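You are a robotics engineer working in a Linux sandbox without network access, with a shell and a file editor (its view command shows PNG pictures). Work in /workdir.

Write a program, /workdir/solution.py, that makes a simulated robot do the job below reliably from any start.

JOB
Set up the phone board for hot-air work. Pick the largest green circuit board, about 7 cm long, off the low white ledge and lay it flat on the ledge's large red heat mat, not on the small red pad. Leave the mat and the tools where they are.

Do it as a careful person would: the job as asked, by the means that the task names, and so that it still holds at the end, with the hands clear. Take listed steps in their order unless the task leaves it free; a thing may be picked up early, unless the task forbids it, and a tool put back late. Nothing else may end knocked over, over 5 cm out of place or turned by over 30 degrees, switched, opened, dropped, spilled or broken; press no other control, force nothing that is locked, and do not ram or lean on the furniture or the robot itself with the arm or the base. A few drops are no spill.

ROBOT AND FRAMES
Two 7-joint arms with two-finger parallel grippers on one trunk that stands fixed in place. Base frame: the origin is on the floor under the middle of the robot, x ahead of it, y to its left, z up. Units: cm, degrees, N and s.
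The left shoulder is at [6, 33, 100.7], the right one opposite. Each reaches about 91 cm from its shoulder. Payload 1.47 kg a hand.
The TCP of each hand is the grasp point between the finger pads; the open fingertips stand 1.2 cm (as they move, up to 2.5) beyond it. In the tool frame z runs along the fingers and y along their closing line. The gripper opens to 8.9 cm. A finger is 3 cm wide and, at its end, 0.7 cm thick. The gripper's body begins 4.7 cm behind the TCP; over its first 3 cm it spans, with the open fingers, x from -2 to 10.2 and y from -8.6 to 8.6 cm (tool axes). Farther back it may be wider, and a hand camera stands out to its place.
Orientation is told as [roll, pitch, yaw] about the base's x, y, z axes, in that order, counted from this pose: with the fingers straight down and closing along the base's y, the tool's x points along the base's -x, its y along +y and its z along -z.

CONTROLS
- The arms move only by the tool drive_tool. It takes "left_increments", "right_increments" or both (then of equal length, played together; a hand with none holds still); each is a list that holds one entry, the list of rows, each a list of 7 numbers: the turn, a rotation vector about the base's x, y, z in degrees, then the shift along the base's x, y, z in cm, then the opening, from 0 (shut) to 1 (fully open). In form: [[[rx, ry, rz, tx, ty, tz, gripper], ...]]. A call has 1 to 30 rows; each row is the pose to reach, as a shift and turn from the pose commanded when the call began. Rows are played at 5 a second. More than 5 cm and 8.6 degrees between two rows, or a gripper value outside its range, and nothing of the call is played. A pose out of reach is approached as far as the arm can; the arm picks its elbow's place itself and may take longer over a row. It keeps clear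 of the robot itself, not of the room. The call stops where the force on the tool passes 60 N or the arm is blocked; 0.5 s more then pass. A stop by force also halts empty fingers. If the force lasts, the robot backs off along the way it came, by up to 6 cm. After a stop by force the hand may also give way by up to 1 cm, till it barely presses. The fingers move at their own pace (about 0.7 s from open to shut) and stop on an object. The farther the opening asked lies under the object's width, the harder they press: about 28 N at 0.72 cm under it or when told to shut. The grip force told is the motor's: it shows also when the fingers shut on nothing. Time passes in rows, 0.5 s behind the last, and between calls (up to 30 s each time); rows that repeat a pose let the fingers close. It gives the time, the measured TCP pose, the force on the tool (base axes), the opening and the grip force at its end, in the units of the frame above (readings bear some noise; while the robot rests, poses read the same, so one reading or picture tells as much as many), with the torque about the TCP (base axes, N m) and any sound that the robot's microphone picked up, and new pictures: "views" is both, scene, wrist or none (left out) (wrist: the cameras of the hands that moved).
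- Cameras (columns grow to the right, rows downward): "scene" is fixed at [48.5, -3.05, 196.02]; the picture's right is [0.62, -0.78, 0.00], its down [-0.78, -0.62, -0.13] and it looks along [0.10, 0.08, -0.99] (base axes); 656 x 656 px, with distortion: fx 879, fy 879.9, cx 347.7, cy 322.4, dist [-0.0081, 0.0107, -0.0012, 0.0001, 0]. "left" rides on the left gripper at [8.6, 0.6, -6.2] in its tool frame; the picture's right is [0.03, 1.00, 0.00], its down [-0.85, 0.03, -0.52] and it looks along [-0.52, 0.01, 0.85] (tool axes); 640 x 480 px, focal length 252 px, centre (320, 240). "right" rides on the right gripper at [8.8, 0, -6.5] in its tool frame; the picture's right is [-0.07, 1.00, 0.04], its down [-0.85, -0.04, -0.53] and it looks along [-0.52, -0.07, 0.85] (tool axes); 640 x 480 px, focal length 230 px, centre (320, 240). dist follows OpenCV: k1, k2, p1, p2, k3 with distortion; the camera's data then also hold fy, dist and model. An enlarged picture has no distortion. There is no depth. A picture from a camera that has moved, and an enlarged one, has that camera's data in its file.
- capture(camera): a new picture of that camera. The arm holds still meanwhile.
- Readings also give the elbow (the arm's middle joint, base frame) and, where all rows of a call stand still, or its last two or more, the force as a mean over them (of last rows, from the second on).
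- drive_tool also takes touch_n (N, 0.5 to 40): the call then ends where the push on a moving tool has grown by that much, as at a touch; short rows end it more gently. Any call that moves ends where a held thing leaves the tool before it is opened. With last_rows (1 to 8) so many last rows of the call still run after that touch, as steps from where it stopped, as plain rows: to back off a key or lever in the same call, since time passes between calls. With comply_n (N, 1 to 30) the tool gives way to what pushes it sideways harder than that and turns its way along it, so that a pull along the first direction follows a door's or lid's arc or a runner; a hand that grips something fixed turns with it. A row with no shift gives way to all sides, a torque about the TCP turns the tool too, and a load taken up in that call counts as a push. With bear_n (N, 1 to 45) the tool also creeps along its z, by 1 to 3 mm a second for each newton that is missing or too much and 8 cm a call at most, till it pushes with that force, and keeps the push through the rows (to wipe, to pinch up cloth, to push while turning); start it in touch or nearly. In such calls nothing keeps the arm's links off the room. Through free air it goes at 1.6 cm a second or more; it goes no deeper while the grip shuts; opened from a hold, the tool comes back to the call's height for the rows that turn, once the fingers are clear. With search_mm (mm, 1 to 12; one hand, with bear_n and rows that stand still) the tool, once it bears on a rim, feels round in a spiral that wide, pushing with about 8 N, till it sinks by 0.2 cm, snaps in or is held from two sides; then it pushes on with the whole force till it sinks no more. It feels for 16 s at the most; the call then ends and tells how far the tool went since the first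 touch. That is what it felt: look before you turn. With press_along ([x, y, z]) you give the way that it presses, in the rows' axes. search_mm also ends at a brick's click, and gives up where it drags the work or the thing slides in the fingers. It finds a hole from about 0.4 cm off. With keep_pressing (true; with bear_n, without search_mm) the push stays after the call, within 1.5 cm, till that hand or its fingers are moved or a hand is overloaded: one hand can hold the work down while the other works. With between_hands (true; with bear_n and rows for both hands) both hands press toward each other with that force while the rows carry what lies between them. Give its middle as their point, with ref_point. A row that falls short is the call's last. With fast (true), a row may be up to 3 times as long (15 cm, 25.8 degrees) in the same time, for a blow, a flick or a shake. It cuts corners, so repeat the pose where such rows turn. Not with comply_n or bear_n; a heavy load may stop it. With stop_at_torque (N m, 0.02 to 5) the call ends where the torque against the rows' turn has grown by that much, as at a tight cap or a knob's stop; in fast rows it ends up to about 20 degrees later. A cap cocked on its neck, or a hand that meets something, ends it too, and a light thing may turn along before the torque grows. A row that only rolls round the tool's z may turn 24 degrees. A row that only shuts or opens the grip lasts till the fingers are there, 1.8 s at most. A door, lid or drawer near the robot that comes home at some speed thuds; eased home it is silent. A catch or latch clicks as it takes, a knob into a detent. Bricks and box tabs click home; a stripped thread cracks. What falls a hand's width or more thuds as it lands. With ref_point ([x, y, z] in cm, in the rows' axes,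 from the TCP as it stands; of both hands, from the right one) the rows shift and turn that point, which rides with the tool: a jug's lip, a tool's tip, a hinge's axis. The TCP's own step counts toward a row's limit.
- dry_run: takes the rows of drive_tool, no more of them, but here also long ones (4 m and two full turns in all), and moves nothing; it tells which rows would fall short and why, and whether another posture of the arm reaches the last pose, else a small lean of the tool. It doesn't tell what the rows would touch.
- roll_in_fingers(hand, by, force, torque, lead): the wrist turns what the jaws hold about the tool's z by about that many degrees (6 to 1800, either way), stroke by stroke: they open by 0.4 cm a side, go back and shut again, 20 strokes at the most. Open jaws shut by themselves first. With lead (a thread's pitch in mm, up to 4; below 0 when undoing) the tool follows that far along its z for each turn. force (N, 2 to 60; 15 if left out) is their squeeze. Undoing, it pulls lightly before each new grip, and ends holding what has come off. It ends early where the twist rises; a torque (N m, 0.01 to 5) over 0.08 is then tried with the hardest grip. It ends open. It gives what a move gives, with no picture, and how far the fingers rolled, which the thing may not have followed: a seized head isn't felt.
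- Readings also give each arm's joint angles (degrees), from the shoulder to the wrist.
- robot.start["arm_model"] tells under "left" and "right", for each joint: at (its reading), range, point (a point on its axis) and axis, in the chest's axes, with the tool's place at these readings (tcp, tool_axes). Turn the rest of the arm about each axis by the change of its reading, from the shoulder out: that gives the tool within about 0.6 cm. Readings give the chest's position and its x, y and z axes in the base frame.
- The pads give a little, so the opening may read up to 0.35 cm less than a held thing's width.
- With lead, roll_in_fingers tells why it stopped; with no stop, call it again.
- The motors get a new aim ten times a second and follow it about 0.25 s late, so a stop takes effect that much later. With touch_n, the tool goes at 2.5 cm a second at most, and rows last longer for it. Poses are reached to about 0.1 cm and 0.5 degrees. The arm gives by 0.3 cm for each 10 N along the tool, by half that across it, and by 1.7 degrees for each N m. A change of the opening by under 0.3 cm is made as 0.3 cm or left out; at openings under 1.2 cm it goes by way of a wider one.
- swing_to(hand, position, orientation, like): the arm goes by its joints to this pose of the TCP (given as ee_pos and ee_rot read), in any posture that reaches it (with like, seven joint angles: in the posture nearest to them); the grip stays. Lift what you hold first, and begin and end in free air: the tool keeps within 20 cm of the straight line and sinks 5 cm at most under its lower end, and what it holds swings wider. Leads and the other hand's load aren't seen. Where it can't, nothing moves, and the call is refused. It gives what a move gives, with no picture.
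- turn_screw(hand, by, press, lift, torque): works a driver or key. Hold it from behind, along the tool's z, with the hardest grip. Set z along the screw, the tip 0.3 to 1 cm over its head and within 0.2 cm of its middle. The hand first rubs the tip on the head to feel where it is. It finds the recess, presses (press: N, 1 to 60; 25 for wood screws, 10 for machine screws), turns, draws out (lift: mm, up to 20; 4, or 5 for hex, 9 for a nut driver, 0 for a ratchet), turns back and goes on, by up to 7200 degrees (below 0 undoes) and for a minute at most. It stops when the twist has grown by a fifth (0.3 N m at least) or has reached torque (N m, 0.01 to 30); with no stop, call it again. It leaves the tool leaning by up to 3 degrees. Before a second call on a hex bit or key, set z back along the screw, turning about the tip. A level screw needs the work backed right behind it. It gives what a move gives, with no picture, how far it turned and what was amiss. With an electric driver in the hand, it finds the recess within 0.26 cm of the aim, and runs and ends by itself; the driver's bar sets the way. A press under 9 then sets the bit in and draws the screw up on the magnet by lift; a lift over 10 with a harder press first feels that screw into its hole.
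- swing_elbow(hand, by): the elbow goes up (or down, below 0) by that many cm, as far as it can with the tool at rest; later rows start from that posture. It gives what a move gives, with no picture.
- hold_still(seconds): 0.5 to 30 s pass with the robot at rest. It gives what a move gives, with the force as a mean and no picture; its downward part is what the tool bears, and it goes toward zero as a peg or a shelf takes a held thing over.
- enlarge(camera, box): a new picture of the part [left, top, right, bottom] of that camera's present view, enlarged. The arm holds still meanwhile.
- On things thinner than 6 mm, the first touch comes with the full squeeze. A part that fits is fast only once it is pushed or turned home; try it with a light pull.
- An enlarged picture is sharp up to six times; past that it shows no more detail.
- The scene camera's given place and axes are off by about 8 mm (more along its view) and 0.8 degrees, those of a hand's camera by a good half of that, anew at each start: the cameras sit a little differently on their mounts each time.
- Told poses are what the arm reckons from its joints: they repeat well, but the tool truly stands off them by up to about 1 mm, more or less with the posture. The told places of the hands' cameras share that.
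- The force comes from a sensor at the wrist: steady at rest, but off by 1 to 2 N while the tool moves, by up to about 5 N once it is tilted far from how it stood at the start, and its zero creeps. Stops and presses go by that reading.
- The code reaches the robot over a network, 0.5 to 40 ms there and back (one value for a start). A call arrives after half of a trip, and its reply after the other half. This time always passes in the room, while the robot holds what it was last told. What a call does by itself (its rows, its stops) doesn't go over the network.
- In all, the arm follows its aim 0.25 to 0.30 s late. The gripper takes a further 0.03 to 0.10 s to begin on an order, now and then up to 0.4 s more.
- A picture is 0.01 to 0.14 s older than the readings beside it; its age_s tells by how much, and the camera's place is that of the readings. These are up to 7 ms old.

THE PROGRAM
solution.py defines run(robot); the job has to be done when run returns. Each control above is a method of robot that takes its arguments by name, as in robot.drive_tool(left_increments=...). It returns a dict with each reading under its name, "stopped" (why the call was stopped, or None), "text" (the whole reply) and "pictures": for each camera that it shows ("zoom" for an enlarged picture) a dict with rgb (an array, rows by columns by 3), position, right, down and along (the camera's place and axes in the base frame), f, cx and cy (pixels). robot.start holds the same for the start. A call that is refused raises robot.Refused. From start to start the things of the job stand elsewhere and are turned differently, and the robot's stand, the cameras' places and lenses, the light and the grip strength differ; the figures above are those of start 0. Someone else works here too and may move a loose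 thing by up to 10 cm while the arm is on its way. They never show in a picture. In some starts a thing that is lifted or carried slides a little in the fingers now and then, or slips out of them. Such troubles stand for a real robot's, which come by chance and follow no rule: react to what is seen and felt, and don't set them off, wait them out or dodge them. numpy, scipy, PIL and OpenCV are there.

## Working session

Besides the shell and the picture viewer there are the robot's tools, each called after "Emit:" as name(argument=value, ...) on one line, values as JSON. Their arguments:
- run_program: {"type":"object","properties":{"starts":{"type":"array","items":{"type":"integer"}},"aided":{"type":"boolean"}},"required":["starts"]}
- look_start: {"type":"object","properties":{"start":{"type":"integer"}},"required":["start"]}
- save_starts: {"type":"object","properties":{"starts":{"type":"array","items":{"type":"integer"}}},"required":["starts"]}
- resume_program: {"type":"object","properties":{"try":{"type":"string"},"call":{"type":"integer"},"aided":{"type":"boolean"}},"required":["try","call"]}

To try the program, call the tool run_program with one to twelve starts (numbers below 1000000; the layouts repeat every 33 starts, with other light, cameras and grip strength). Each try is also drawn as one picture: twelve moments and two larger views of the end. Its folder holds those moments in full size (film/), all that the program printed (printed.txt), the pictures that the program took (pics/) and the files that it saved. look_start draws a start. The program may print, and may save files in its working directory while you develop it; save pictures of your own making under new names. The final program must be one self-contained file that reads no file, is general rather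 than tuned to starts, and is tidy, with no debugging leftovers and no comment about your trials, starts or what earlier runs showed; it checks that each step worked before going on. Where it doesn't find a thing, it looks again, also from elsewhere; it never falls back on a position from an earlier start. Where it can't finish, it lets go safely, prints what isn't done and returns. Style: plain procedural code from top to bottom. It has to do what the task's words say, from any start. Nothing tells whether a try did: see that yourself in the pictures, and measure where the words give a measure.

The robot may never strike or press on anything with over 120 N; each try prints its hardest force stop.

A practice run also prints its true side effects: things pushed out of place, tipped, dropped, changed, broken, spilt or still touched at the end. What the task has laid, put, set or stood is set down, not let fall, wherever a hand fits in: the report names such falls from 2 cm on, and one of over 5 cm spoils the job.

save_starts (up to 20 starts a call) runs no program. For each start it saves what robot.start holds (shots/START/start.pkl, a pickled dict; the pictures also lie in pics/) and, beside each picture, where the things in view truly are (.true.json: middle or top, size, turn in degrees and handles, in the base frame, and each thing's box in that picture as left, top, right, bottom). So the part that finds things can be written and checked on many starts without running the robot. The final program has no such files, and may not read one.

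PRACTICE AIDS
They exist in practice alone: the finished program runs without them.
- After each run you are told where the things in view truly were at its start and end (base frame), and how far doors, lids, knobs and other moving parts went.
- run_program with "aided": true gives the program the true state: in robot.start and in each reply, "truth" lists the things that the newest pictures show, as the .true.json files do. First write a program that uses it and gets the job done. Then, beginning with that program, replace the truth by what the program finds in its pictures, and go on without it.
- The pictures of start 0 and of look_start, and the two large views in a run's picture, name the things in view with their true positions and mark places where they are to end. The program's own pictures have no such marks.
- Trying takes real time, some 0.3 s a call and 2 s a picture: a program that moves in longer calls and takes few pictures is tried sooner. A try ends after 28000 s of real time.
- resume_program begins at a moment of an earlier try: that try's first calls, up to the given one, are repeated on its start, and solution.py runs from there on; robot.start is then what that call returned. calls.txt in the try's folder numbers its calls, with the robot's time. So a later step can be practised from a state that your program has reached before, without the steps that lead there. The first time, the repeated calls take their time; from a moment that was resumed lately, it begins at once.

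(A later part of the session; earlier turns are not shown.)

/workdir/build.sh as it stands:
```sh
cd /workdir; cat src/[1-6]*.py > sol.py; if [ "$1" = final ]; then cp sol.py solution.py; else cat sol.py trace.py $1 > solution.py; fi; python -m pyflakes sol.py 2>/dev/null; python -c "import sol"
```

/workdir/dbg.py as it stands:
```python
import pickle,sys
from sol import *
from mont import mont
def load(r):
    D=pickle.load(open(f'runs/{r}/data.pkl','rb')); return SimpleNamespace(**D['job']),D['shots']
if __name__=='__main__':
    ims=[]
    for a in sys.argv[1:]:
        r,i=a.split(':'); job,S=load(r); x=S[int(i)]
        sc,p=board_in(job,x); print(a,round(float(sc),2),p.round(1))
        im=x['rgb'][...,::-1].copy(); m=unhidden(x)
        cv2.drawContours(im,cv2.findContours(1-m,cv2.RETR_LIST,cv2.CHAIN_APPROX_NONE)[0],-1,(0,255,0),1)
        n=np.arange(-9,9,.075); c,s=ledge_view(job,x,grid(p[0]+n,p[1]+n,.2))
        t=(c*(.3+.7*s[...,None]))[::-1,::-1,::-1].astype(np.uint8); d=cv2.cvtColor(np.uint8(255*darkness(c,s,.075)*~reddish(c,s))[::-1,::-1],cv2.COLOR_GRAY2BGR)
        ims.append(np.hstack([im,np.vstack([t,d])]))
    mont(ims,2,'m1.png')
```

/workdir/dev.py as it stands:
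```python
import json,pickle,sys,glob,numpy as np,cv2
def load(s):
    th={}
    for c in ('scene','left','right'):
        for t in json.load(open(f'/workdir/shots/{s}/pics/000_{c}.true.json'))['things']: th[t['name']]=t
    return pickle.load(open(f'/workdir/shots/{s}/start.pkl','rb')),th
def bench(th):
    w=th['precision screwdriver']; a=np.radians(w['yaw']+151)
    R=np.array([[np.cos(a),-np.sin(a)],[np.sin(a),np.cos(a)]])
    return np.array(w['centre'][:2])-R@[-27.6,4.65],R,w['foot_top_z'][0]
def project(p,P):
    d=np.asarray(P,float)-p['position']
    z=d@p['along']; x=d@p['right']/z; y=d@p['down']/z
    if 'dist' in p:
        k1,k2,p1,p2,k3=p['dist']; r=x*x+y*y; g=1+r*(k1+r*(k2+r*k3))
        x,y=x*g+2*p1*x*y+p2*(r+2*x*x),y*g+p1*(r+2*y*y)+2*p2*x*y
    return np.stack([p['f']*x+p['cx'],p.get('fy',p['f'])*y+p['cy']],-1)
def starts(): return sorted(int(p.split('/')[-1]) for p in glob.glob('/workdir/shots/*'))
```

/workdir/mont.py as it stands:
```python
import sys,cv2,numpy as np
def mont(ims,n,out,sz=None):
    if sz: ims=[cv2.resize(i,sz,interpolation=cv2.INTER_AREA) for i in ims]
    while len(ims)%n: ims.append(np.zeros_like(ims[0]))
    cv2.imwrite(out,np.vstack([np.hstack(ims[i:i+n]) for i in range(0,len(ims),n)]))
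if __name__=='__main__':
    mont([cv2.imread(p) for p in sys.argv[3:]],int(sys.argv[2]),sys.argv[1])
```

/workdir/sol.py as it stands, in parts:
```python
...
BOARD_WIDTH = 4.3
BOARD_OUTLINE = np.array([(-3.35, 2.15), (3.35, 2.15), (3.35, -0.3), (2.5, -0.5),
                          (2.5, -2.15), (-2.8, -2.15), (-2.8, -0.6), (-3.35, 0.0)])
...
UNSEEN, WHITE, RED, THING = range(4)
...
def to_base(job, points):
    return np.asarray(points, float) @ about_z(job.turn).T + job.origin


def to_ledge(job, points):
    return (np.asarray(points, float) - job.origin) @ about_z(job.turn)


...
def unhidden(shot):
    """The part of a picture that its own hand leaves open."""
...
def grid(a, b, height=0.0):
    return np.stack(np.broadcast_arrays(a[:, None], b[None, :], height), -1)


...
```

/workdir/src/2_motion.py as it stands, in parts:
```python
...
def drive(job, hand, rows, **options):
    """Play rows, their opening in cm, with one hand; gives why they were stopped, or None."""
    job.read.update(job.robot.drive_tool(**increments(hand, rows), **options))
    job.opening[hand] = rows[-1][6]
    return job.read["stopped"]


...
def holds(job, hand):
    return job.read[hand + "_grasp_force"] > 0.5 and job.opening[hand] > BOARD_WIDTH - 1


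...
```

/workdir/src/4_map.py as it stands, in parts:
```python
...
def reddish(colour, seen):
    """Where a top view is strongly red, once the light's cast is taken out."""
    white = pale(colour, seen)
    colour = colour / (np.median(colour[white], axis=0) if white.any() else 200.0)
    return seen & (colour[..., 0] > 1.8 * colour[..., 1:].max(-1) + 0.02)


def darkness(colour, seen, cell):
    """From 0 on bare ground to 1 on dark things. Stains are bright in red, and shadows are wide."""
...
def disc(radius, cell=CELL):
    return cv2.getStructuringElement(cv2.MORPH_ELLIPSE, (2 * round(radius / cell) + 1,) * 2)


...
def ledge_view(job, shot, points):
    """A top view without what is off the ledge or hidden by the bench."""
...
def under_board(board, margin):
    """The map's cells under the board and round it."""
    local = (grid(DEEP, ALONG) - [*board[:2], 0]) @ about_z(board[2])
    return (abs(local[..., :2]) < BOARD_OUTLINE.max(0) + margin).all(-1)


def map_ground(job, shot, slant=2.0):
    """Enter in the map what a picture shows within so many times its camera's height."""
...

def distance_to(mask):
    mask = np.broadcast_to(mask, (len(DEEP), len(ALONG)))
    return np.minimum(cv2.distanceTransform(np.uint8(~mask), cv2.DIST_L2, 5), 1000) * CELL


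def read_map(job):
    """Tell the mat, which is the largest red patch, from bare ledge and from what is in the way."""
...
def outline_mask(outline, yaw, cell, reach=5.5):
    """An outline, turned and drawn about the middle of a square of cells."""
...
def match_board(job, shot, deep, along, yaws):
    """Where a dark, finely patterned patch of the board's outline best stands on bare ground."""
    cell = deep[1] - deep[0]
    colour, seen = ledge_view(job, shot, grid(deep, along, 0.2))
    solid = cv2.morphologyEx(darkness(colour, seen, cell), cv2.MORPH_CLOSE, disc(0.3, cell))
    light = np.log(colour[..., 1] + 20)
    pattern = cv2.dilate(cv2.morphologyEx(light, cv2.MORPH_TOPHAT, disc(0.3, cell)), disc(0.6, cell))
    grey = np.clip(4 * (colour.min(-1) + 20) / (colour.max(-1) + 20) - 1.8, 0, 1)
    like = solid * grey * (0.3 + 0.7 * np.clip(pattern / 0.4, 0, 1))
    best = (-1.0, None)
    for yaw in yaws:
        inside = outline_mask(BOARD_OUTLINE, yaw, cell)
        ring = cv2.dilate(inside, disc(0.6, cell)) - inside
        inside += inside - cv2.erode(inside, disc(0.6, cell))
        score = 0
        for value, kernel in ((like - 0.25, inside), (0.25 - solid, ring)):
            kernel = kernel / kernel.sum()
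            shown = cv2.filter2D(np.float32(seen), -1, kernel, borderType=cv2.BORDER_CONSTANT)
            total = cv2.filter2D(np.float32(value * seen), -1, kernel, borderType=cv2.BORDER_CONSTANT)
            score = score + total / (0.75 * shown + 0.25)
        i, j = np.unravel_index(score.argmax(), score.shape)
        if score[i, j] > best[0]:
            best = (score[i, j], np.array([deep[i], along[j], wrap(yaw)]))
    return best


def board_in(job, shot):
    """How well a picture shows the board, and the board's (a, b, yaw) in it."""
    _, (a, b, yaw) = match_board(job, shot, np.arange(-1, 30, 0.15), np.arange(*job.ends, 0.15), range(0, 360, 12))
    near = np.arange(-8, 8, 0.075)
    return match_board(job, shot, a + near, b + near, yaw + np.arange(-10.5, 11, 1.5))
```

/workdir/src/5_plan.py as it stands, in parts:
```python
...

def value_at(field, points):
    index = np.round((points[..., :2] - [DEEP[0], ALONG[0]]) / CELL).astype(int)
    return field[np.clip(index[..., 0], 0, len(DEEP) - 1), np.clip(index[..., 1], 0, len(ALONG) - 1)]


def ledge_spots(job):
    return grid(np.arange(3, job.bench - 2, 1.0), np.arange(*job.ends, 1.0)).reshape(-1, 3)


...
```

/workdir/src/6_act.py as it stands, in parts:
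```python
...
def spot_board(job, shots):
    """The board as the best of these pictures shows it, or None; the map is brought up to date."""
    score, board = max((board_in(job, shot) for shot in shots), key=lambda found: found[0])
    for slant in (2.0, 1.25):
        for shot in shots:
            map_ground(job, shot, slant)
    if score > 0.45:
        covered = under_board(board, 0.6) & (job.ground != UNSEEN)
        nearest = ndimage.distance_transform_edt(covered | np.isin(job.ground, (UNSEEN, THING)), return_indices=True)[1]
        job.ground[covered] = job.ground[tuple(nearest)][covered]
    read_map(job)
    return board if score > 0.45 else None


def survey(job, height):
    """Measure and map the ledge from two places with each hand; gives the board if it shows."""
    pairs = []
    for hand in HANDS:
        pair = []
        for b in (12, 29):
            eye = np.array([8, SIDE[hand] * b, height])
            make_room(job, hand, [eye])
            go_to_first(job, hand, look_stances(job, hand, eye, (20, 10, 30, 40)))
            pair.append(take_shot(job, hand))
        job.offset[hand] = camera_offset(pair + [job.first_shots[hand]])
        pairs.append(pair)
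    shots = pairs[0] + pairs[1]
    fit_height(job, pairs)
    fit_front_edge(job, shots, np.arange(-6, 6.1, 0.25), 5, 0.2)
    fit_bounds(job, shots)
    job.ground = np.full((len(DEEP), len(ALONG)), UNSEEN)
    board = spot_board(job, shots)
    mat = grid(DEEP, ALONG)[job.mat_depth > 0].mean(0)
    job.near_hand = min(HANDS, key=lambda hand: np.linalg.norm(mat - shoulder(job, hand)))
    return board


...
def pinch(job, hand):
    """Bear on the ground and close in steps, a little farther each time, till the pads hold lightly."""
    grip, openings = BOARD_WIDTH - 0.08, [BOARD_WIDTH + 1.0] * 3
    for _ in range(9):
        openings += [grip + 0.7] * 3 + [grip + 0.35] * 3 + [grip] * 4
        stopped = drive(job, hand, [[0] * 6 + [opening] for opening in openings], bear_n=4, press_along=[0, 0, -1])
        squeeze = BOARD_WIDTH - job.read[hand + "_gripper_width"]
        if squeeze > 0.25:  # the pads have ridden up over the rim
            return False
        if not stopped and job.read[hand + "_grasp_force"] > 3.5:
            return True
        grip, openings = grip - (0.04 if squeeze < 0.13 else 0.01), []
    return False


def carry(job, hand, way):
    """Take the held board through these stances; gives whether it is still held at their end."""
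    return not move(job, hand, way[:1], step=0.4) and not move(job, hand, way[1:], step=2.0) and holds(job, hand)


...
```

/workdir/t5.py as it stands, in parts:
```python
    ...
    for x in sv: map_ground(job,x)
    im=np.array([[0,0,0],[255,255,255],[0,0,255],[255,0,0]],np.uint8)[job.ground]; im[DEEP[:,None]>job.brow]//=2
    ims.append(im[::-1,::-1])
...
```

```bash
cd /workdir && python - <<'E'
s=open('/workdir/src/6_act.py').read()
i=s.index('    grip, openings = BOARD_WIDTH - 0.08'); j=s.index('def carry(')
s=s[:i]+'''    openings = [BOARD_WIDTH + 1.05] * 3
    for grip in BOARD_WIDTH - 0.03 * np.arange(1, 12):
        openings += [grip + 0.7] * 3 + [grip + 0.35] * 3 + [grip] * 5
        stopped = drive(job, hand, [[0] * 6 + [opening] for opening in openings], bear_n=6, press_along=[0, 0, -1])
        width = job.read[hand + "_gripper_width"]
        if not stopped and job.read[hand + "_grasp_force"] > 3.5 and abs(width - BOARD_WIDTH + 0.15) < 0.1:
            job.opening[hand] = min(grip, width - 0.01)  # asked for more, the jaws would open again
            return True
        if width < BOARD_WIDTH - 0.17 and not stopped:  # a pad has ridden up over the rim
            return False
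        openings = []
    return False


'''+s[j:]
i=s.index('    score, board = max((board_in'); j=s.index('def survey(')
s=s[:i]+'''    for slant in (2.0, 1.25):
        for shot in shots:
            map_ground(job, shot, slant)
    read_map(job)
    score, board = max((board_in(job, shot) for shot in shots), key=lambda found: found[0])
    if score < 0.45:
        return None
    covered = under_board(board, 0.6) & (job.ground != UNSEEN)
    nearest = ndimage.distance_transform_edt(covered | np.isin(job.ground, (UNSEEN, THING)), return_indices=True)[1]
    job.ground[covered] = job.ground[tuple(nearest)][covered]
    read_map(job)
    return board


'''+s[j:]
open('/workdir/src/6_act.py','w').write(s)
s=open('/workdir/src/2_motion.py').read()
s=s.replace('''job.read[hand + "_grasp_force"] > 0.5 and job.opening[hand] > BOARD_WIDTH - 1''','''job.read[hand + "_grasp_force"] > 1.0 and BOARD_WIDTH - 1 < job.opening[hand] < BOARD_WIDTH''')
open('/workdir/src/2_motion.py','w').write(s)
s=open('/workdir/src/4_map.py').read()
i=s.index('    colour, seen = ledge_view(job, shot, grid(deep, along, 0.2))'); j=s.index('        i, j = np.unravel')
s=s[:i]+'''    points = grid(deep, along, 0.2)
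    colour, seen = ledge_view(job, shot, points)
    covers_mat = seen & ~reddish(colour, seen) & (value_at(job.mat_depth, points) > 0.7)
    solid = cv2.morphologyEx(np.maximum(darkness(colour, seen, cell), covers_mat), cv2.MORPH_CLOSE, disc(0.3, cell))
    light = np.log(colour[..., 1] + 20)
    pattern = cv2.dilate(cv2.morphologyEx(light, cv2.MORPH_TOPHAT, disc(0.45, cell)), disc(0.6, cell))
    tint = cv2.GaussianBlur(colour, (0, 0), 0.1 / cell) + 20
    grey = np.clip(4 * tint.min(-1) / tint.max(-1) - 1.8, 0, 1)
    like = solid * grey * (0.3 + 0.7 * np.clip(pattern / 0.35, 0, 1))

    def mean(value, kernel):
        return cv2.filter2D(np.float32(value * seen), -1, kernel / kernel.sum(), borderType=cv2.BORDER_CONSTANT)

    best = (-np.inf, None)
    for yaw in yaws:
        inside = outline_mask(BOARD_OUTLINE, yaw, cell)
        ring = cv2.dilate(inside, disc(0.6, cell)) - inside
        inside += inside - cv2.erode(inside, disc(0.6, cell))
        score = mean(like, inside) / (0.75 * mean(1, inside) + 0.25) - mean(solid, ring) / (mean(1, ring) + 0.05)
'''+s[j:]
v=open('/workdir/src/5_plan.py').read()
i=v.index('def value_at'); j=v.index('def ledge_spots')
s=s.replace('def distance_to',v[i:j]+'def distance_to'); v=v[:i]+v[j:]
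open('/workdir/src/4_map.py','w').write(s); open('/workdir/src/5_plan.py','w').write(v)
s=open('t5.py').read()
s=s.replace("    im=np.array([[0","    read_map(job)\n    im=np.array([[0"); open('t5.py','w').write(s)
s=open('dbg.py').read()
s=s.replace("m=unhidden(x)","m=unhidden(dict(x,position=x['position']+x['axes']@job.offset[x['hand']]))"); open('dbg.py','w').write(s)
E
cat > t7.py <<'E'
from dbg import *
from multiprocessing import Pool
def f(r):
    cv2.setNumThreads(1); job,S=load(r); o=[]
    for i,x in enumerate(S):
        sc,p=board_in(job,x); o.append('%d:%.2f(%.0f,%.0f)'%(i,sc,p[0],p[1]) if .28<sc<.7 else '%.2f'%sc)
    return r+' '+' '.join(o)
if __name__=='__main__':
    for l in Pool(6).map(f,sys.argv[1:]): print(l)
E
nproc; sh build.sh; python t7.py 011_start{2,13} 012_start{3,7,8,19}; python t5.py | grep '^ ' | sed 's/([^)]*)//g'
```

```text
2
011_start2 0.87 0.78 0.84 0.84 0.90 0.85 0.92 0.90 0.91 0.91 0.89 0.88 0.72 0.79 0.92 0.92 0.91
011_start13 0.26 0.22 0.87 0.74 4:0.65(7,-30) 0.77 0.85 0.89 0.88 9:0.30(13,35) 0.91 0.89
012_start3 0.24 0.20 2:0.59(14,-32) 0.88 0.79 0.79 0.89 0.92 0.92 0.92 0.91 0.14 0.88 0.80
012_start7 0:0.34(17,27) 1:0.38(17,28) 0.90 0.85 0.88 5:0.37(17,26) 0.90 0.87
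012_start8 0.79 0.27 0.87 0.87 4:0.66(13,-27) 5:0.67(7,-28) 0.82 0.90 0.88 0.87 0.86 0.85 0.88 0.20 0.90 0.87
012_start19 0:0.69(6,-22) 0.27 0.81 0.78 0.85 0.85 0.84 0.85 0.87 0.86 10:0.59(6,-23) 11:0.63(8,-25) 0.88 0.87 0.88 0.85 0.88 0.84 0.86 19:0.39(8,21) 0.85 0.27 22:0.59(10,23)
    [0.24] 0.71 0.80 0.86 0.51 0.81 0.84 0.80 0.87 0.81
    [0.29] 0.76 0.78 0.81 0.82 0.90 0.58 0.88 0.88 0.71 0.86 0.89 0.84
    [0.27] 0.80 0.82 0.84 0.85 0.73 0.53 0.84 0.82 0.77
    [0.24] 0.84 0.87 0.80 0.83 0.26 0.51 0.41 0.55 [0.16] 0.77
    [0.40] 0.84 0.86 [0.15] [0.17] [0.01] [0.33] [0.00] [0.35] [0.24] 0.8
    [0.25] 0.89 0.89 0.88 0.91 0.91 0.91 0.90 0.91 0.77
    0.81 [0.29] 0.79 0.70 0.78
    [0.23] [0.24] 0.75 0.66 0.74
```

```bash
cd /workdir && python - <<'E'
s=open('/workdir/src/4_map.py').read()
s=s.replace('''
    def mean(value, kernel):''','''    centre = np.array([shot["cx"], shot["cy"]])
    framed = (abs(project(shot, to_base(job, points)) - centre) < centre - 25).all(-1)

    def mean(value, kernel):''').replace("np.unravel_index(score.argmax(), score.shape)\n        if score[i, j]","np.unravel_index(score.argmax(), score.shape)\n        if score[i, j]").replace("        i, j = np.unravel","        score[~framed] = -1\n        i, j = np.unravel")
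open('/workdir/src/4_map.py','w').write(s)
E
sh build.sh; python - <<'E'
from dbg import *
import dev
for r,s in (('012_start3',3),('012_start7',7),('012_start8',8),('012_start19',19),('011_start13',13)):
    job,S=load(r); _,th=dev.load(s)
    for n in ('UV curing lamp','screen warmer','warmer dial','warmer power switch'):
        if n in th: print(s,n,(to_ledge(job,th[n]['centre'])-[job.bench,job.ends[0],0]).round(1),th[n]['size'])
job,S=load('012_start3'); j8,S8=load('012_start8')
mont([S[4]['rgb'][...,::-1],S8[5]['rgb'][...,::-1]],2,'m1.png')
E
```

```text
3 UV curing lamp [ 8.7  4.6 10.1] [12.4, 11.0, 8.8]Traceback (most recent call last):
  File "<stdin>", line 6, in <module>
KeyError: 'size'
```

View /workdir/m1.png

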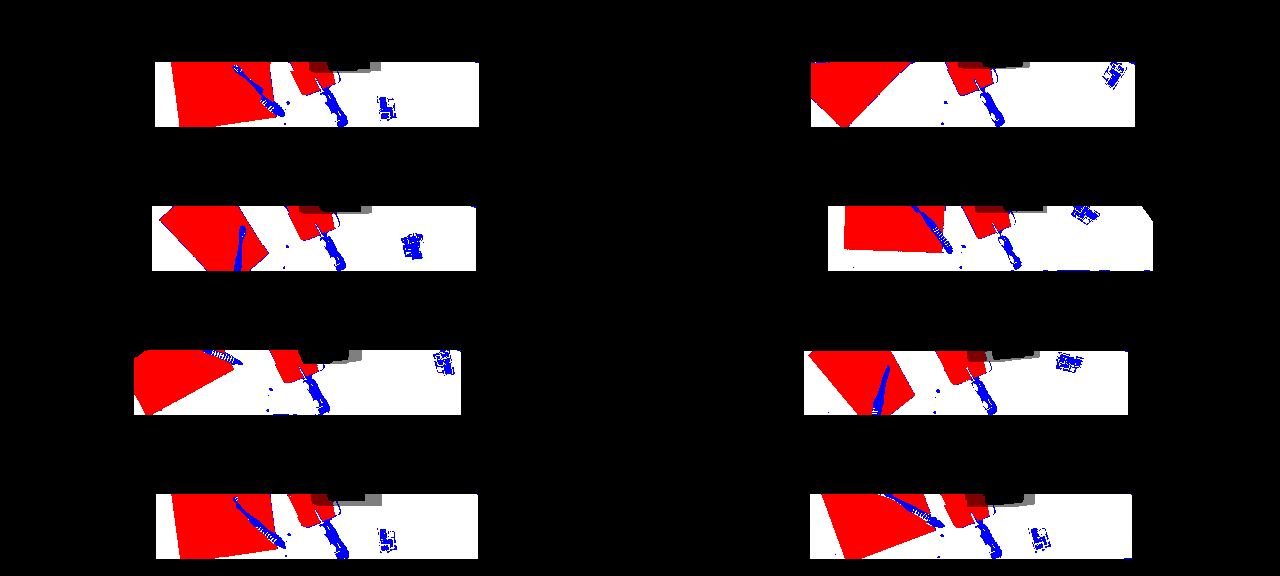

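```bash
cd /workdir && wc -l src/*.py && cat src/1_head.py src/2_motion.py
```

```text
  126 src/1_head.py
   78 src/2_motion.py
  134 src/3_see.py
  183 src/4_map.py
  120 src/5_plan.py
  249 src/6_act.py
  890 total
"""Lay the largest circuit board of the white ledge flat on the large red heat mat.

The board's rim is about a millimetre thick. Upright pads ride over it and a hard
squeeze springs it out, so the hand leans, bears on the ledge with the low corners
of its pads, and pinches the long edges lightly.

A hand's stance is (a, b, height, heading, lean, roll): where those corners are, which
way the fingers point over the ledge, how far they lean from upright, and how far the
hand is rolled about them. In the ledge's frame a runs in from the front edge, b along
it to the left, and the height counts from its top. The board's place is (a, b, yaw).
Lengths are in cm, angles in degrees, forces in N.
"""
from types import SimpleNamespace

import cv2
import numpy as np
from scipy import ndimage, optimize
from scipy.spatial.transform import Rotation

HANDS = ("left", "right")
OTHER = {"left": "right", "right": "left"}
SIDE = {"left": 1, "right": -1}

FINGERS_DOWN = np.diag([-1.0, 1.0, -1.0])
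FULL_OPEN = 8.89
CORNER = np.array([-1.5, 0.0, 2.35])  # the pads' low corners in a pinch, tool axes
ARM_REACH = 64.9                      # shoulder to wrist
WRIST_BACK, WRIST_ASIDE = 24.7, 7.6   # the wrist from the TCP
UPPER_HAND = [((7.3, 11.3), (-1.7, 1.7), (-10.3, -6.7)), ((-5.9, -3.4), (-2.5, 2.5), (-12.8, -8.8)),
              ((-4.0, 4.0), (-5.3, 5.3), (-30.0, -8.0))]

LEDGE_GUESS = 72.5                    # only aims the first look; the height is measured
BENCH_LIP = (3.0, 5.5)                # underside and top of the bench over the ledge
JUT_HEIGHT, GEAR_HEIGHT = 6.5, 17.0   # tops of what lies on the bench's edge and stands behind it
PAD_HEIGHT, TOOL_HEIGHT = 0.7, 2.0    # tops of what lies on the ledge
BOARD_WIDTH = 4.3
BOARD_OUTLINE = np.array([(-3.35, 2.15), (3.35, 2.15), (3.35, -0.3), (2.5, -0.5),
                          (2.5, -2.15), (-2.8, -2.15), (-2.8, -0.6), (-3.35, 0.0)])

SKIM, HOVER, TRAVEL = 0.8, 2.8, 7.0   # heights of the fingers
LANE = 6.5                            # how far in from the front edge the hands go along the ledge
STRADDLE = BOARD_WIDTH + 1.5          # the opening round the board
MAT_MARGIN = 4.0                      # of the board's middle from the mat's edges

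CELL = 0.25                           # the map of the ledge
DEEP, ALONG = np.arange(-4, 32, CELL), np.arange(-80, 80, CELL)
UNSEEN, WHITE, RED, THING = range(4)


class GiveUp(Exception):
    """The job can't go on."""


# ---------------------------------------------------------------- geometry

def about_z(degrees):
    return Rotation.from_euler("z", degrees, degrees=True).as_matrix()


def wrap(degrees):
    return (degrees + 180.0) % 360.0 - 180.0


def tip_beyond(opening):
    """How far the fingertips stand beyond the TCP: they swing on 5.5 cm links."""
    return np.sqrt(5.5 ** 2 - (opening / 2 - 0.9) ** 2) - 3.0


def to_base(job, points):
    return np.asarray(points, float) @ about_z(job.turn).T + job.origin


def to_ledge(job, points):
    return (np.asarray(points, float) - job.origin) @ about_z(job.turn)


def hand_axes(heading, lean, roll):
    """Tool axes of a leaning hand; unless it is rolled, its camera is on the high side."""
    return Rotation.from_euler("ZYZ", [heading + 180, lean, roll], degrees=True).as_matrix() @ FINGERS_DOWN


def tool_pose(job, hand):
    turn = Rotation.from_euler("xyz", job.read[hand + "_ee_rot"], degrees=True)
    return np.array(job.read[hand + "_ee_pos"]), turn.as_matrix() @ FINGERS_DOWN


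def stance_pose(job, stance):
    axes = about_z(job.turn) @ hand_axes(*stance[3:])
    return to_base(job, stance[:3]) - axes @ CORNER, axes


def stance_now(job, hand):
    place, axes = tool_pose(job, hand)
    heading, lean, roll = Rotation.from_matrix(axes @ FINGERS_DOWN).as_euler("ZYZ", degrees=True)
    return np.array([*to_ledge(job, place + axes @ CORNER), wrap(heading - 180 - job.turn), lean, roll])


def raised(stance, height):
    return stance + np.array([0, 0, height, 0, 0, 0])


def drawn_back(stance):
    """The stance from which the fingers come in along their own length."""
    along = hand_axes(*stance[3:])[:, 2]
    return raised(stance, SKIM) + [*(along / along[2] * (HOVER - SKIM)), 0, 0, 0]


def shoulder(job, hand):
    point = np.array(job.read["arm_model"][hand]["point"][0])
    return to_ledge(job, job.read["chest position"] + point @ np.array(job.read["chest axes"]))


def bearing(job, hand, a, b):
    """The heading that points straight away from the hand's shoulder."""
    root = shoulder(job, hand)
    return np.degrees(np.arctan2(b - root[1], a - root[0]))


def spare_reach(job, hand, points, angles):
    """How much farther the arm could stretch, with the pads' corners at these points."""
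    axes = hand_axes(*angles)
    span = np.asarray(points) - axes @ (CORNER + [0, 0, WRIST_BACK]) - shoulder(job, hand)
    across = np.linalg.norm(span @ axes[:, :2], axis=-1)
    return ARM_REACH - np.hypot(span @ axes[:, 2], across - WRIST_ASIDE)



# ---------------------------------------------------------------- motion

def increments(hand, rows):
    rows = [[float(v) for v in row[:6]] + [float(np.clip(row[6] / FULL_OPEN, 0, 1))] for row in rows]
    return {hand + "_increments": [rows]}


def drive(job, hand, rows, **options):
    """Play rows, their opening in cm, with one hand; gives why they were stopped, or None."""
    job.read.update(job.robot.drive_tool(**increments(hand, rows), **options))
    job.opening[hand] = rows[-1][6]
    return job.read["stopped"]


def row_to(job, hand, stance):
    place, axes = tool_pose(job, hand)
    goal, goal_axes = stance_pose(job, stance)
    return [*Rotation.from_matrix(goal_axes @ axes.T).as_rotvec(degrees=True), *(goal - place), job.opening[hand]]


def move(job, hand, stances, step=3.0, **options):
    """Go through these stances in straight lines; gives why it was stopped, or None."""
    path = [stance_now(job, hand)]
    for stance in stances:
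        change = stance - path[-1]
        count = max(np.linalg.norm(change[:3]), abs(change[3:]).sum() / 2.5, 0.01) / step
        path += list(np.linspace(path[-1], stance, int(np.ceil(count)) + 1)[1:])
    for first in range(1, len(path), 29):
        rows = [row_to(job, hand, stance) for stance in path[first:first + 29]]
        stopped = drive(job, hand, rows + rows[-1:], **options)
        if stopped:
            return stopped
    return None


def can_follow(job, hand, stances):
    """Whether the arm, from its present posture, gets through these stances."""
    legs = zip([stance_now(job, hand)] + stances, stances)
    rows = [row_to(job, hand, stance) for leg in legs for stance in np.linspace(*leg, 4)[1:]]
    return hand + " hand would fall short" not in job.robot.dry_run(**increments(hand, rows))


def free_way(job, hand, goal):
    """An empty hand's way to a stance: over the tools and in front of the bench."""
    start = stance_now(job, hand)
    if np.linalg.norm((goal - start) / [2, 2, 2, 10, 10, 10]) < 1:
        return [goal]
    return [np.array([min(end[0], LANE), end[1], max(end[2], TRAVEL), *end[3:]]) for end in (start, goal)] + [goal]


def travel(job, hand, goal, opening):
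    """Take an empty hand to a stance; gives whether it got there."""
    job.opening[hand] = opening
    move(job, hand, free_way(job, hand, goal))
    return np.linalg.norm((goal - stance_now(job, hand)) / [1, 1, 1, 5, 5, 5]) < 1


def holds(job, hand):
    return job.read[hand + "_grasp_force"] > 1.0 and BOARD_WIDTH - 1 < job.opening[hand] < BOARD_WIDTH


def ready_hand(job, hand):
    """Swing a hand, high over the ledge, to mid-range wrist joints with its camera outward."""
    place = to_ledge(job, tool_pose(job, hand)[0])
    for back, aside, height in ((0, 0, 24), (0, 8, 28), (8, 0, 28), (8, 14, 32), (-6, 0, 32)):
        a, b = place[0] - back, place[1] + SIDE[hand] * aside
        goal, axes = stance_pose(job, [a, b, height, bearing(job, hand, a, b), 10, 0])
        angles = Rotation.from_matrix(axes @ FINGERS_DOWN).as_euler("xyz", degrees=True)
        try:
            job.read.update(job.robot.swing_to(hand=hand, position=goal.tolist(), orientation=angles.tolist(),
                                               like=[*job.read[hand + "_joint angles"][:4], 0, 50, 0]))
        except job.robot.Refused:
            continue
        if not job.read["stopped"]:
            return
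    raise GiveUp("the %s hand can't turn its camera to the ledge" % hand)
```

```bash
cd /workdir && cat src/3_see.py src/4_map.py
```

```text
# ---------------------------------------------------------------- pictures

def project(picture, points):
    """Pixels of base frame points; what lies behind the camera falls outside."""
    ray = points - picture["position"]
    depth = np.maximum(ray @ picture["along"], 1e-3)
    x = np.clip(ray @ picture["right"] / depth, -3, 3)
    y = np.clip(ray @ picture["down"] / depth, -3, 3)
    k1, k2, p1, p2, k3 = picture.get("dist", np.zeros(5))
    r = np.minimum(x * x + y * y, 1.0)
    gain = 1 + r * (k1 + r * (k2 + r * k3))
    column = x * gain + 2 * p1 * x * y + p2 * (r + 2 * x * x)
    row = y * gain + p1 * (r + 2 * y * y) + 2 * p2 * x * y
    return np.stack([picture["f"] * column + picture["cx"] - 0.5,
                     picture.get("fy", picture["f"]) * row + picture["cy"] - 0.5], -1)


def sample(image, pixels):
    return cv2.remap(image.astype(np.float32), pixels.astype(np.float32), None, cv2.INTER_LINEAR)


def shot_of(job, hand, picture):
    """A hand camera's picture, with how that hand stood and what of it was in the way."""
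    place, axes = tool_pose(job, hand)
    boxes = hand_boxes(job.read[hand + "_gripper_width"])
    if holds(job, hand):
        boxes.append(((-6.0, 3.0), (-2.6, 2.6), (0.0, 2.0)))
    return dict(picture, hand=hand, tcp=place, axes=axes, boxes=boxes)


def take_shot(job, hand):
    return shot_of(job, hand, job.robot.capture(camera=hand)["pictures"][hand])


def camera_offset(shots):
    """How far a hand camera truly sits from its told place, from where it sees its fingers."""
    y, z = FULL_OPEN / 2, tip_beyond(FULL_OPEN)
    edges = [((1.6, y + 0.68, z - 0.6), (1.6, y + 0.68, z - 2.2), (0, 1, 0)),
             ((1.1, y, z - 0.15), (-1.1, y, z - 0.15), (0, -1, 0)),
             ((-1.5, y, z - 0.6), (-1.5, y, z - 3.0), (0, -1, 0)),
             ((1.5, y + 0.15, z - 0.08), (1.5, y + 0.55, z - 0.08), (0.7, 0, 0.7))]
    outside, inside = (np.vstack([(np.linspace(p, q, 8) + off * np.array(normal)) * [1, side, 1]
                                  for p, q, normal in edges for side in (1, -1)])
                       for off in (0.08, -0.08))
    offset = np.zeros(3)
    for step, count in ((0.1, 14), (0.02, 5)):
        trials = offset + step * (np.indices((2 * count + 1,) * 3).reshape(3, -1).T - count)
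        contrast = 0
        for shot in shots:
            light = np.log(cv2.GaussianBlur(shot["rgb"].max(2).astype(np.float32), (0, 0), 0.7) + 60)
            for sign, points in ((1, outside), (-1, inside)):
                points = shot["tcp"] + (points - trials[:, None]) @ shot["axes"].T
                contrast = contrast + sign * sample(light, project(shot, points)).mean(1)
        offset = trials[np.argmax(contrast)]
    return offset


def box_points(x, y, z, spacing):
    """A lattice of points through the box with these extents."""
    lines = [np.linspace(low, high, int(np.ceil(abs(high - low) / spacing)) + 1) for low, high in (x, y, z)]
    return np.stack(np.meshgrid(*lines), -1).reshape(-1, 3)


def hand_boxes(opening):
    """The gripper as boxes in tool axes: its body, then each side's finger and links."""
    y, z = opening / 2, tip_beyond(opening)
    half = [((-1.6, 1.6), (y, y + 0.7), (z - 4.2, z)),
            ((-0.9, 0.9), (y, y + 1.6), (z - 4.7, z - 1.0)),
            ((-1.4, 1.4), (y, y + 2.4), (z - 5.6, z - 4.2)),
            ((-1.4, 1.4), (2.0, y + 3.5), (z - 6.6, z - 5.6)),
            ((-1.0, 1.0), (2.0, 5.7 + 0.7 * y), (-8.5, z - 6.6))]
    boxes = [((-2.4, 2.4), (-5.3, 5.3), (-8.0, -4.7))]
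    return boxes + [(xs, (side * ys[0], side * ys[1]), zs) for xs, ys, zs in half for side in (1, -1)]


def unhidden(shot):
    """The part of a picture that its own hand leaves open."""
    clear = np.ones(shot["rgb"].shape[:2], np.uint8)
    if "hand" in shot:
        for box in shot["boxes"]:
            pixels = project(shot, shot["tcp"] + box_points(*box, 2.0) @ shot["axes"].T)
            cv2.fillConvexPoly(clear, cv2.convexHull(np.round(pixels).astype(np.int32)), 0)
    return cv2.erode(clear, np.ones((7, 7), np.uint8))


def top_view(job, shot, points):
    """The colours that a picture shows at a grid of ledge points, and where it shows any."""
    if "hand" in shot:
        shot = dict(shot, position=shot["position"] + shot["axes"] @ job.offset[shot["hand"]])
    pixels = project(shot, to_base(job, points))
    return sample(shot["rgb"], pixels), sample(unhidden(shot), pixels) > 0.99


def grid(a, b, height=0.0):
    return np.stack(np.broadcast_arrays(a[:, None], b[None, :], height), -1)


def pale(colour, seen):
    """Where a top view is white, whatever the light's strength and cast."""
    least, most = colour.min(-1), colour.max(-1)
    plain = seen & (least > 0.68 * most)
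    if not plain.any():
        return plain
    return plain & (least > 0.55 * np.percentile(least[plain], 90))


# ---------------------------------------------------------------- the ledge

def fit_front_edge(job, shots, turns, shift, cell):
    """Set the ledge's frame on the line where the white top begins, seen from the robot."""
    reach = shift + 14 + 32 * np.sin(np.radians(turns.max()))
    wide = 34 + (shift + 14) * np.sin(np.radians(turns.max())) * 2
    points = grid(np.arange(-reach, reach, cell), np.arange(-wide, wide, 0.5))
    views = [top_view(job, shot, points) for shot in shots]
    weight = sum(seen for _, seen in views).ravel()
    white = sum(pale(*view) for view in views).ravel()
    flat = to_base(job, points).reshape(-1, 3)
    distance = np.linalg.norm(job.origin[:2])
    lines = distance + np.arange(-shift, shift, cell)
    bins = distance + np.arange(-shift - 14, shift + 14, cell)
    beyond = bins[:-1] + cell / 2 - lines[:, None]
    edge = np.sign(beyond) * cell * ((abs(beyond) < 4 * cell) / (4 * cell) + (abs(beyond) < 12) / 12)
    best = (-1.0, 0.0, 0.0)
    for turn in job.turn + turns:
        a, b = (flat @ about_z(turn))[:, :2].T
        near = abs(b) < 32
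        share = np.histogram(a, bins, weights=white * near)[0] / (np.histogram(a, bins, weights=weight * near)[0] + 10)
        score = edge @ share
        best = max(best, (score.max(), turn, lines[score.argmax()]))
    job.turn = best[1]
    job.origin = about_z(job.turn) @ [best[2], 0, job.origin[2]]
    return best[0]



def fit_height(job, pairs):
    """Set the ledge's frame at the height where pictures from two places agree."""
    def mismatch(height):
        points = grid(np.arange(2, 12, CELL), ALONG, height)
        errors = []
        for pair in pairs:
            (one, seen_one), (two, seen_two) = (top_view(job, shot, points) for shot in pair)
            both = seen_one & seen_two & (pale(one, seen_one) | pale(two, seen_two))
            errors += [abs(np.log((one[both] + 20) / (two[both] + 20))).sum(-1), [3.0]]
        return np.concatenate(errors).mean()

    for reach, step in ((6.0, 0.6), (0.6, 0.1)):
        job.origin[2] += min(np.arange(-reach, reach, step), key=mismatch)


def reddish(colour, seen):
    """Where a top view is strongly red, once the light's cast is taken out."""
    white = pale(colour, seen)
    colour = colour / (np.median(colour[white], axis=0) if white.any() else 200.0)
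    return seen & (colour[..., 0] > 1.8 * colour[..., 1:].max(-1) + 0.02)


def darkness(colour, seen, cell):
    """From 0 on bare ground to 1 on dark things. Stains are bright in red, and shadows are wide."""
    light, white, red = colour[..., 0] * seen, pale(colour, seen), reddish(colour, seen)
    if white.any() and red.any():
        light[red] = np.minimum(light[red] / np.median(light[red]), 1) * np.median(light[white])
    window = np.ones((int(1.5 / cell) | 1, int(12 / cell) | 1))
    ground = cv2.dilate(cv2.GaussianBlur(light, (0, 0), 0.2 / cell), window)
    ground = cv2.erode(np.where(seen, ground, np.float32(255)), window)
    return np.clip((0.8 - light / (ground + 1)) / 0.3, 0, 1) * (seen & ~red)


def disc(radius, cell=CELL):
    return cv2.getStructuringElement(cv2.MORPH_ELLIPSE, (2 * round(radius / cell) + 1,) * 2)


def closed(mask, radius):
    return cv2.morphologyEx(np.uint8(mask), cv2.MORPH_CLOSE, disc(radius)) > 0


def patches(mask, least):
    """The connected parts of a mask from this size on, the largest first."""
    labels, _ = ndimage.label(mask)
    sizes = np.bincount(labels.ravel())[1:] * CELL ** mask.ndim
    return [labels == k + 1 for k in np.argsort(-sizes) if sizes[k] >= least]


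def fit_bounds(job, shots):
    """Find the ledge's two ends, the bench's edge over it, and what juts out from the bench."""
    def share(test, points, axis=()):
        views = [top_view(job, shot, points) for shot in shots]
        return sum(test(*view) for view in views).sum(axis) / (sum(seen for _, seen in views).sum(axis) + 0.01)

    ground = share(lambda *view: pale(*view) | reddish(*view), grid(np.arange(1, 14, CELL), ALONG), 0)
    runs = patches(ndimage.binary_closing(ground > 0.6, np.ones(round(9 / CELL))), 30)
    if not runs:
        raise GiveUp("the ledge isn't in sight")
    job.ends = ALONG[runs[0]][[0, -1]]

    along = np.arange(*job.ends, CELL)
    deep = np.arange(10, 24, 0.1)
    white = share(pale, grid(deep, along, np.mean(BENCH_LIP)), 1)
    job.bench = deep[np.argmax(ndimage.gaussian_filter1d(white, 7, order=2))]

    deep = job.bench - np.arange(-1.75, 4.5, CELL)
    dark = share(lambda *view: view[1] & ~pale(*view) & ~reddish(*view), grid(deep, ALONG, JUT_HEIGHT - 0.5))
    dark = ndimage.uniform_filter(dark, (5, 13)) > 0.5
    jut = ndimage.grey_closing(np.cumprod(dark, 0).sum(0) * CELL - 1.75, round(5 / CELL))
    jut = ndimage.grey_opening(jut, round(7 / CELL))
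    job.brow = job.bench - ndimage.maximum_filter1d(np.maximum(jut, 0), round(2 / CELL))


def ledge_view(job, shot, points):
    """A top view without what is off the ledge or hidden by the bench."""
    colour, seen = top_view(job, shot, points)
    seen &= (points[..., 0] > 0.2) & (points[..., 1] > job.ends[0] + 0.3) & (points[..., 1] < job.ends[1] - 0.3)
    eye = to_ledge(job, shot["position"])
    for height in (*BENCH_LIP, JUT_HEIGHT):
        a, b, _ = np.moveaxis(points + (eye - points) * height / eye[2], -1, 0)
        seen &= a + 0.4 < (job.bench if height == BENCH_LIP[0] else np.interp(b, ALONG, job.brow))
    return colour, seen


def under_board(board, margin):
    """The map's cells under the board and round it."""
    local = (grid(DEEP, ALONG) - [*board[:2], 0]) @ about_z(board[2])
    return (abs(local[..., :2]) < BOARD_OUTLINE.max(0) + margin).all(-1)


def map_ground(job, shot, slant=2.0):
    """Enter in the map what a picture shows within so many times its camera's height."""
    points = grid(DEEP, ALONG)
    colour, seen = ledge_view(job, shot, points)
    red = reddish(colour, seen)
    thing = (darkness(colour, seen, CELL) > 0.6) | (colour[..., 2] > 1.5 * colour[..., 0])
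    eye = to_ledge(job, shot["position"])
    seen &= (np.linalg.norm(points - eye, axis=-1) < slant * eye[2]) & (points[..., 0] < job.bench)
    job.ground[seen] = np.select([thing, red], [THING, RED], WHITE)[seen]


def value_at(field, points):
    index = np.round((points[..., :2] - [DEEP[0], ALONG[0]]) / CELL).astype(int)
    return field[np.clip(index[..., 0], 0, len(DEEP) - 1), np.clip(index[..., 1], 0, len(ALONG) - 1)]


def distance_to(mask):
    mask = np.broadcast_to(mask, (len(DEEP), len(ALONG)))
    return np.minimum(cv2.distanceTransform(np.uint8(~mask), cv2.DIST_L2, 5), 1000) * CELL


def read_map(job):
    """Tell the mat, which is the largest red patch, from bare ledge and from what is in the way."""
    reds = patches(job.ground == RED, 10)
    if not reds or reds[0].sum() * CELL ** 2 < 110:
        raise GiveUp("the large red mat isn't in sight")
    red = np.any(reds, 0)
    things = closed((job.ground == THING) | closed(red, 1.0) & ~red & (job.ground != UNSEEN), 0.5)
    things = np.any([np.zeros_like(red)] + patches(things, 2.5), 0)
    sheet = np.zeros(red.shape, np.uint8)
    cv2.fillConvexPoly(sheet, cv2.convexHull(cv2.findNonZero(np.uint8(reds[0]))), 1)
    job.mat_depth = distance_to(sheet == 0)
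    job.mat_room = distance_to(~closed(reds[0], 0.5) | things)
    job.bare_room = distance_to(things | red | (job.ground == UNSEEN))
    job.from_things, job.from_red = distance_to(things), distance_to(red)
    deep = DEEP[:, None]
    job.obstacles = [(job.from_things, 0, TOOL_HEIGHT),
                     (distance_to(red & ~reds[0]), 0, PAD_HEIGHT),
                     (distance_to(deep > job.bench), *BENCH_LIP),
                     (distance_to((deep > job.brow) & (job.brow < job.bench)), BENCH_LIP[1], JUT_HEIGHT),
                     (distance_to(ALONG > job.ends[1] + 10), -100, 100),
                     (distance_to(deep > job.bench + 2.5), BENCH_LIP[1], GEAR_HEIGHT)]


# ---------------------------------------------------------------- the board

def outline_mask(outline, yaw, cell, reach=5.5):
    """An outline, turned and drawn about the middle of a square of cells."""
    half = round(reach / cell)
    mask = np.zeros((4 * (2 * half + 1),) * 2, np.uint8)
    corners = outline @ about_z(yaw)[:2, :2].T / cell + half
    cv2.fillPoly(mask, [np.round(4 * corners[:, ::-1] + 1.5).astype(np.int32)], 1)
    return cv2.resize(mask.astype(np.float32), None, fx=0.25, fy=0.25, interpolation=cv2.INTER_AREA)


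def match_board(job, shot, deep, along, yaws):
    """Where a dark, finely patterned patch of the board's outline best stands on bare ground."""
    cell = deep[1] - deep[0]
    points = grid(deep, along, 0.2)
    colour, seen = ledge_view(job, shot, points)
    covers_mat = seen & ~reddish(colour, seen) & (value_at(job.mat_depth, points) > 0.7)
    solid = cv2.morphologyEx(np.maximum(darkness(colour, seen, cell), covers_mat), cv2.MORPH_CLOSE, disc(0.3, cell))
    light = np.log(colour[..., 1] + 20)
    pattern = cv2.dilate(cv2.morphologyEx(light, cv2.MORPH_TOPHAT, disc(0.45, cell)), disc(0.6, cell))
    tint = cv2.GaussianBlur(colour, (0, 0), 0.1 / cell) + 20
    grey = np.clip(4 * tint.min(-1) / tint.max(-1) - 1.8, 0, 1)
    like = solid * grey * (0.3 + 0.7 * np.clip(pattern / 0.35, 0, 1))
    centre = np.array([shot["cx"], shot["cy"]])
    framed = (abs(project(shot, to_base(job, points)) - centre) < centre - 25).all(-1)

    def mean(value, kernel):
        return cv2.filter2D(np.float32(value * seen), -1, kernel / kernel.sum(), borderType=cv2.BORDER_CONSTANT)

    best = (-np.inf, None)
    for yaw in yaws:
        inside = outline_mask(BOARD_OUTLINE, yaw, cell)
        ring = cv2.dilate(inside, disc(0.6, cell)) - inside
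        inside += inside - cv2.erode(inside, disc(0.6, cell))
        score = mean(like, inside) / (0.75 * mean(1, inside) + 0.25) - mean(solid, ring) / (mean(1, ring) + 0.05)
        score[~framed] = -1
        i, j = np.unravel_index(score.argmax(), score.shape)
        if score[i, j] > best[0]:
            best = (score[i, j], np.array([deep[i], along[j], wrap(yaw)]))
    return best


def board_in(job, shot):
    """How well a picture shows the board, and the board's (a, b, yaw) in it."""
    _, (a, b, yaw) = match_board(job, shot, np.arange(-1, 30, 0.15), np.arange(*job.ends, 0.15), range(0, 360, 12))
    near = np.arange(-8, 8, 0.075)
    return match_board(job, shot, a + near, b + near, yaw + np.arange(-10.5, 11, 1.5))
```

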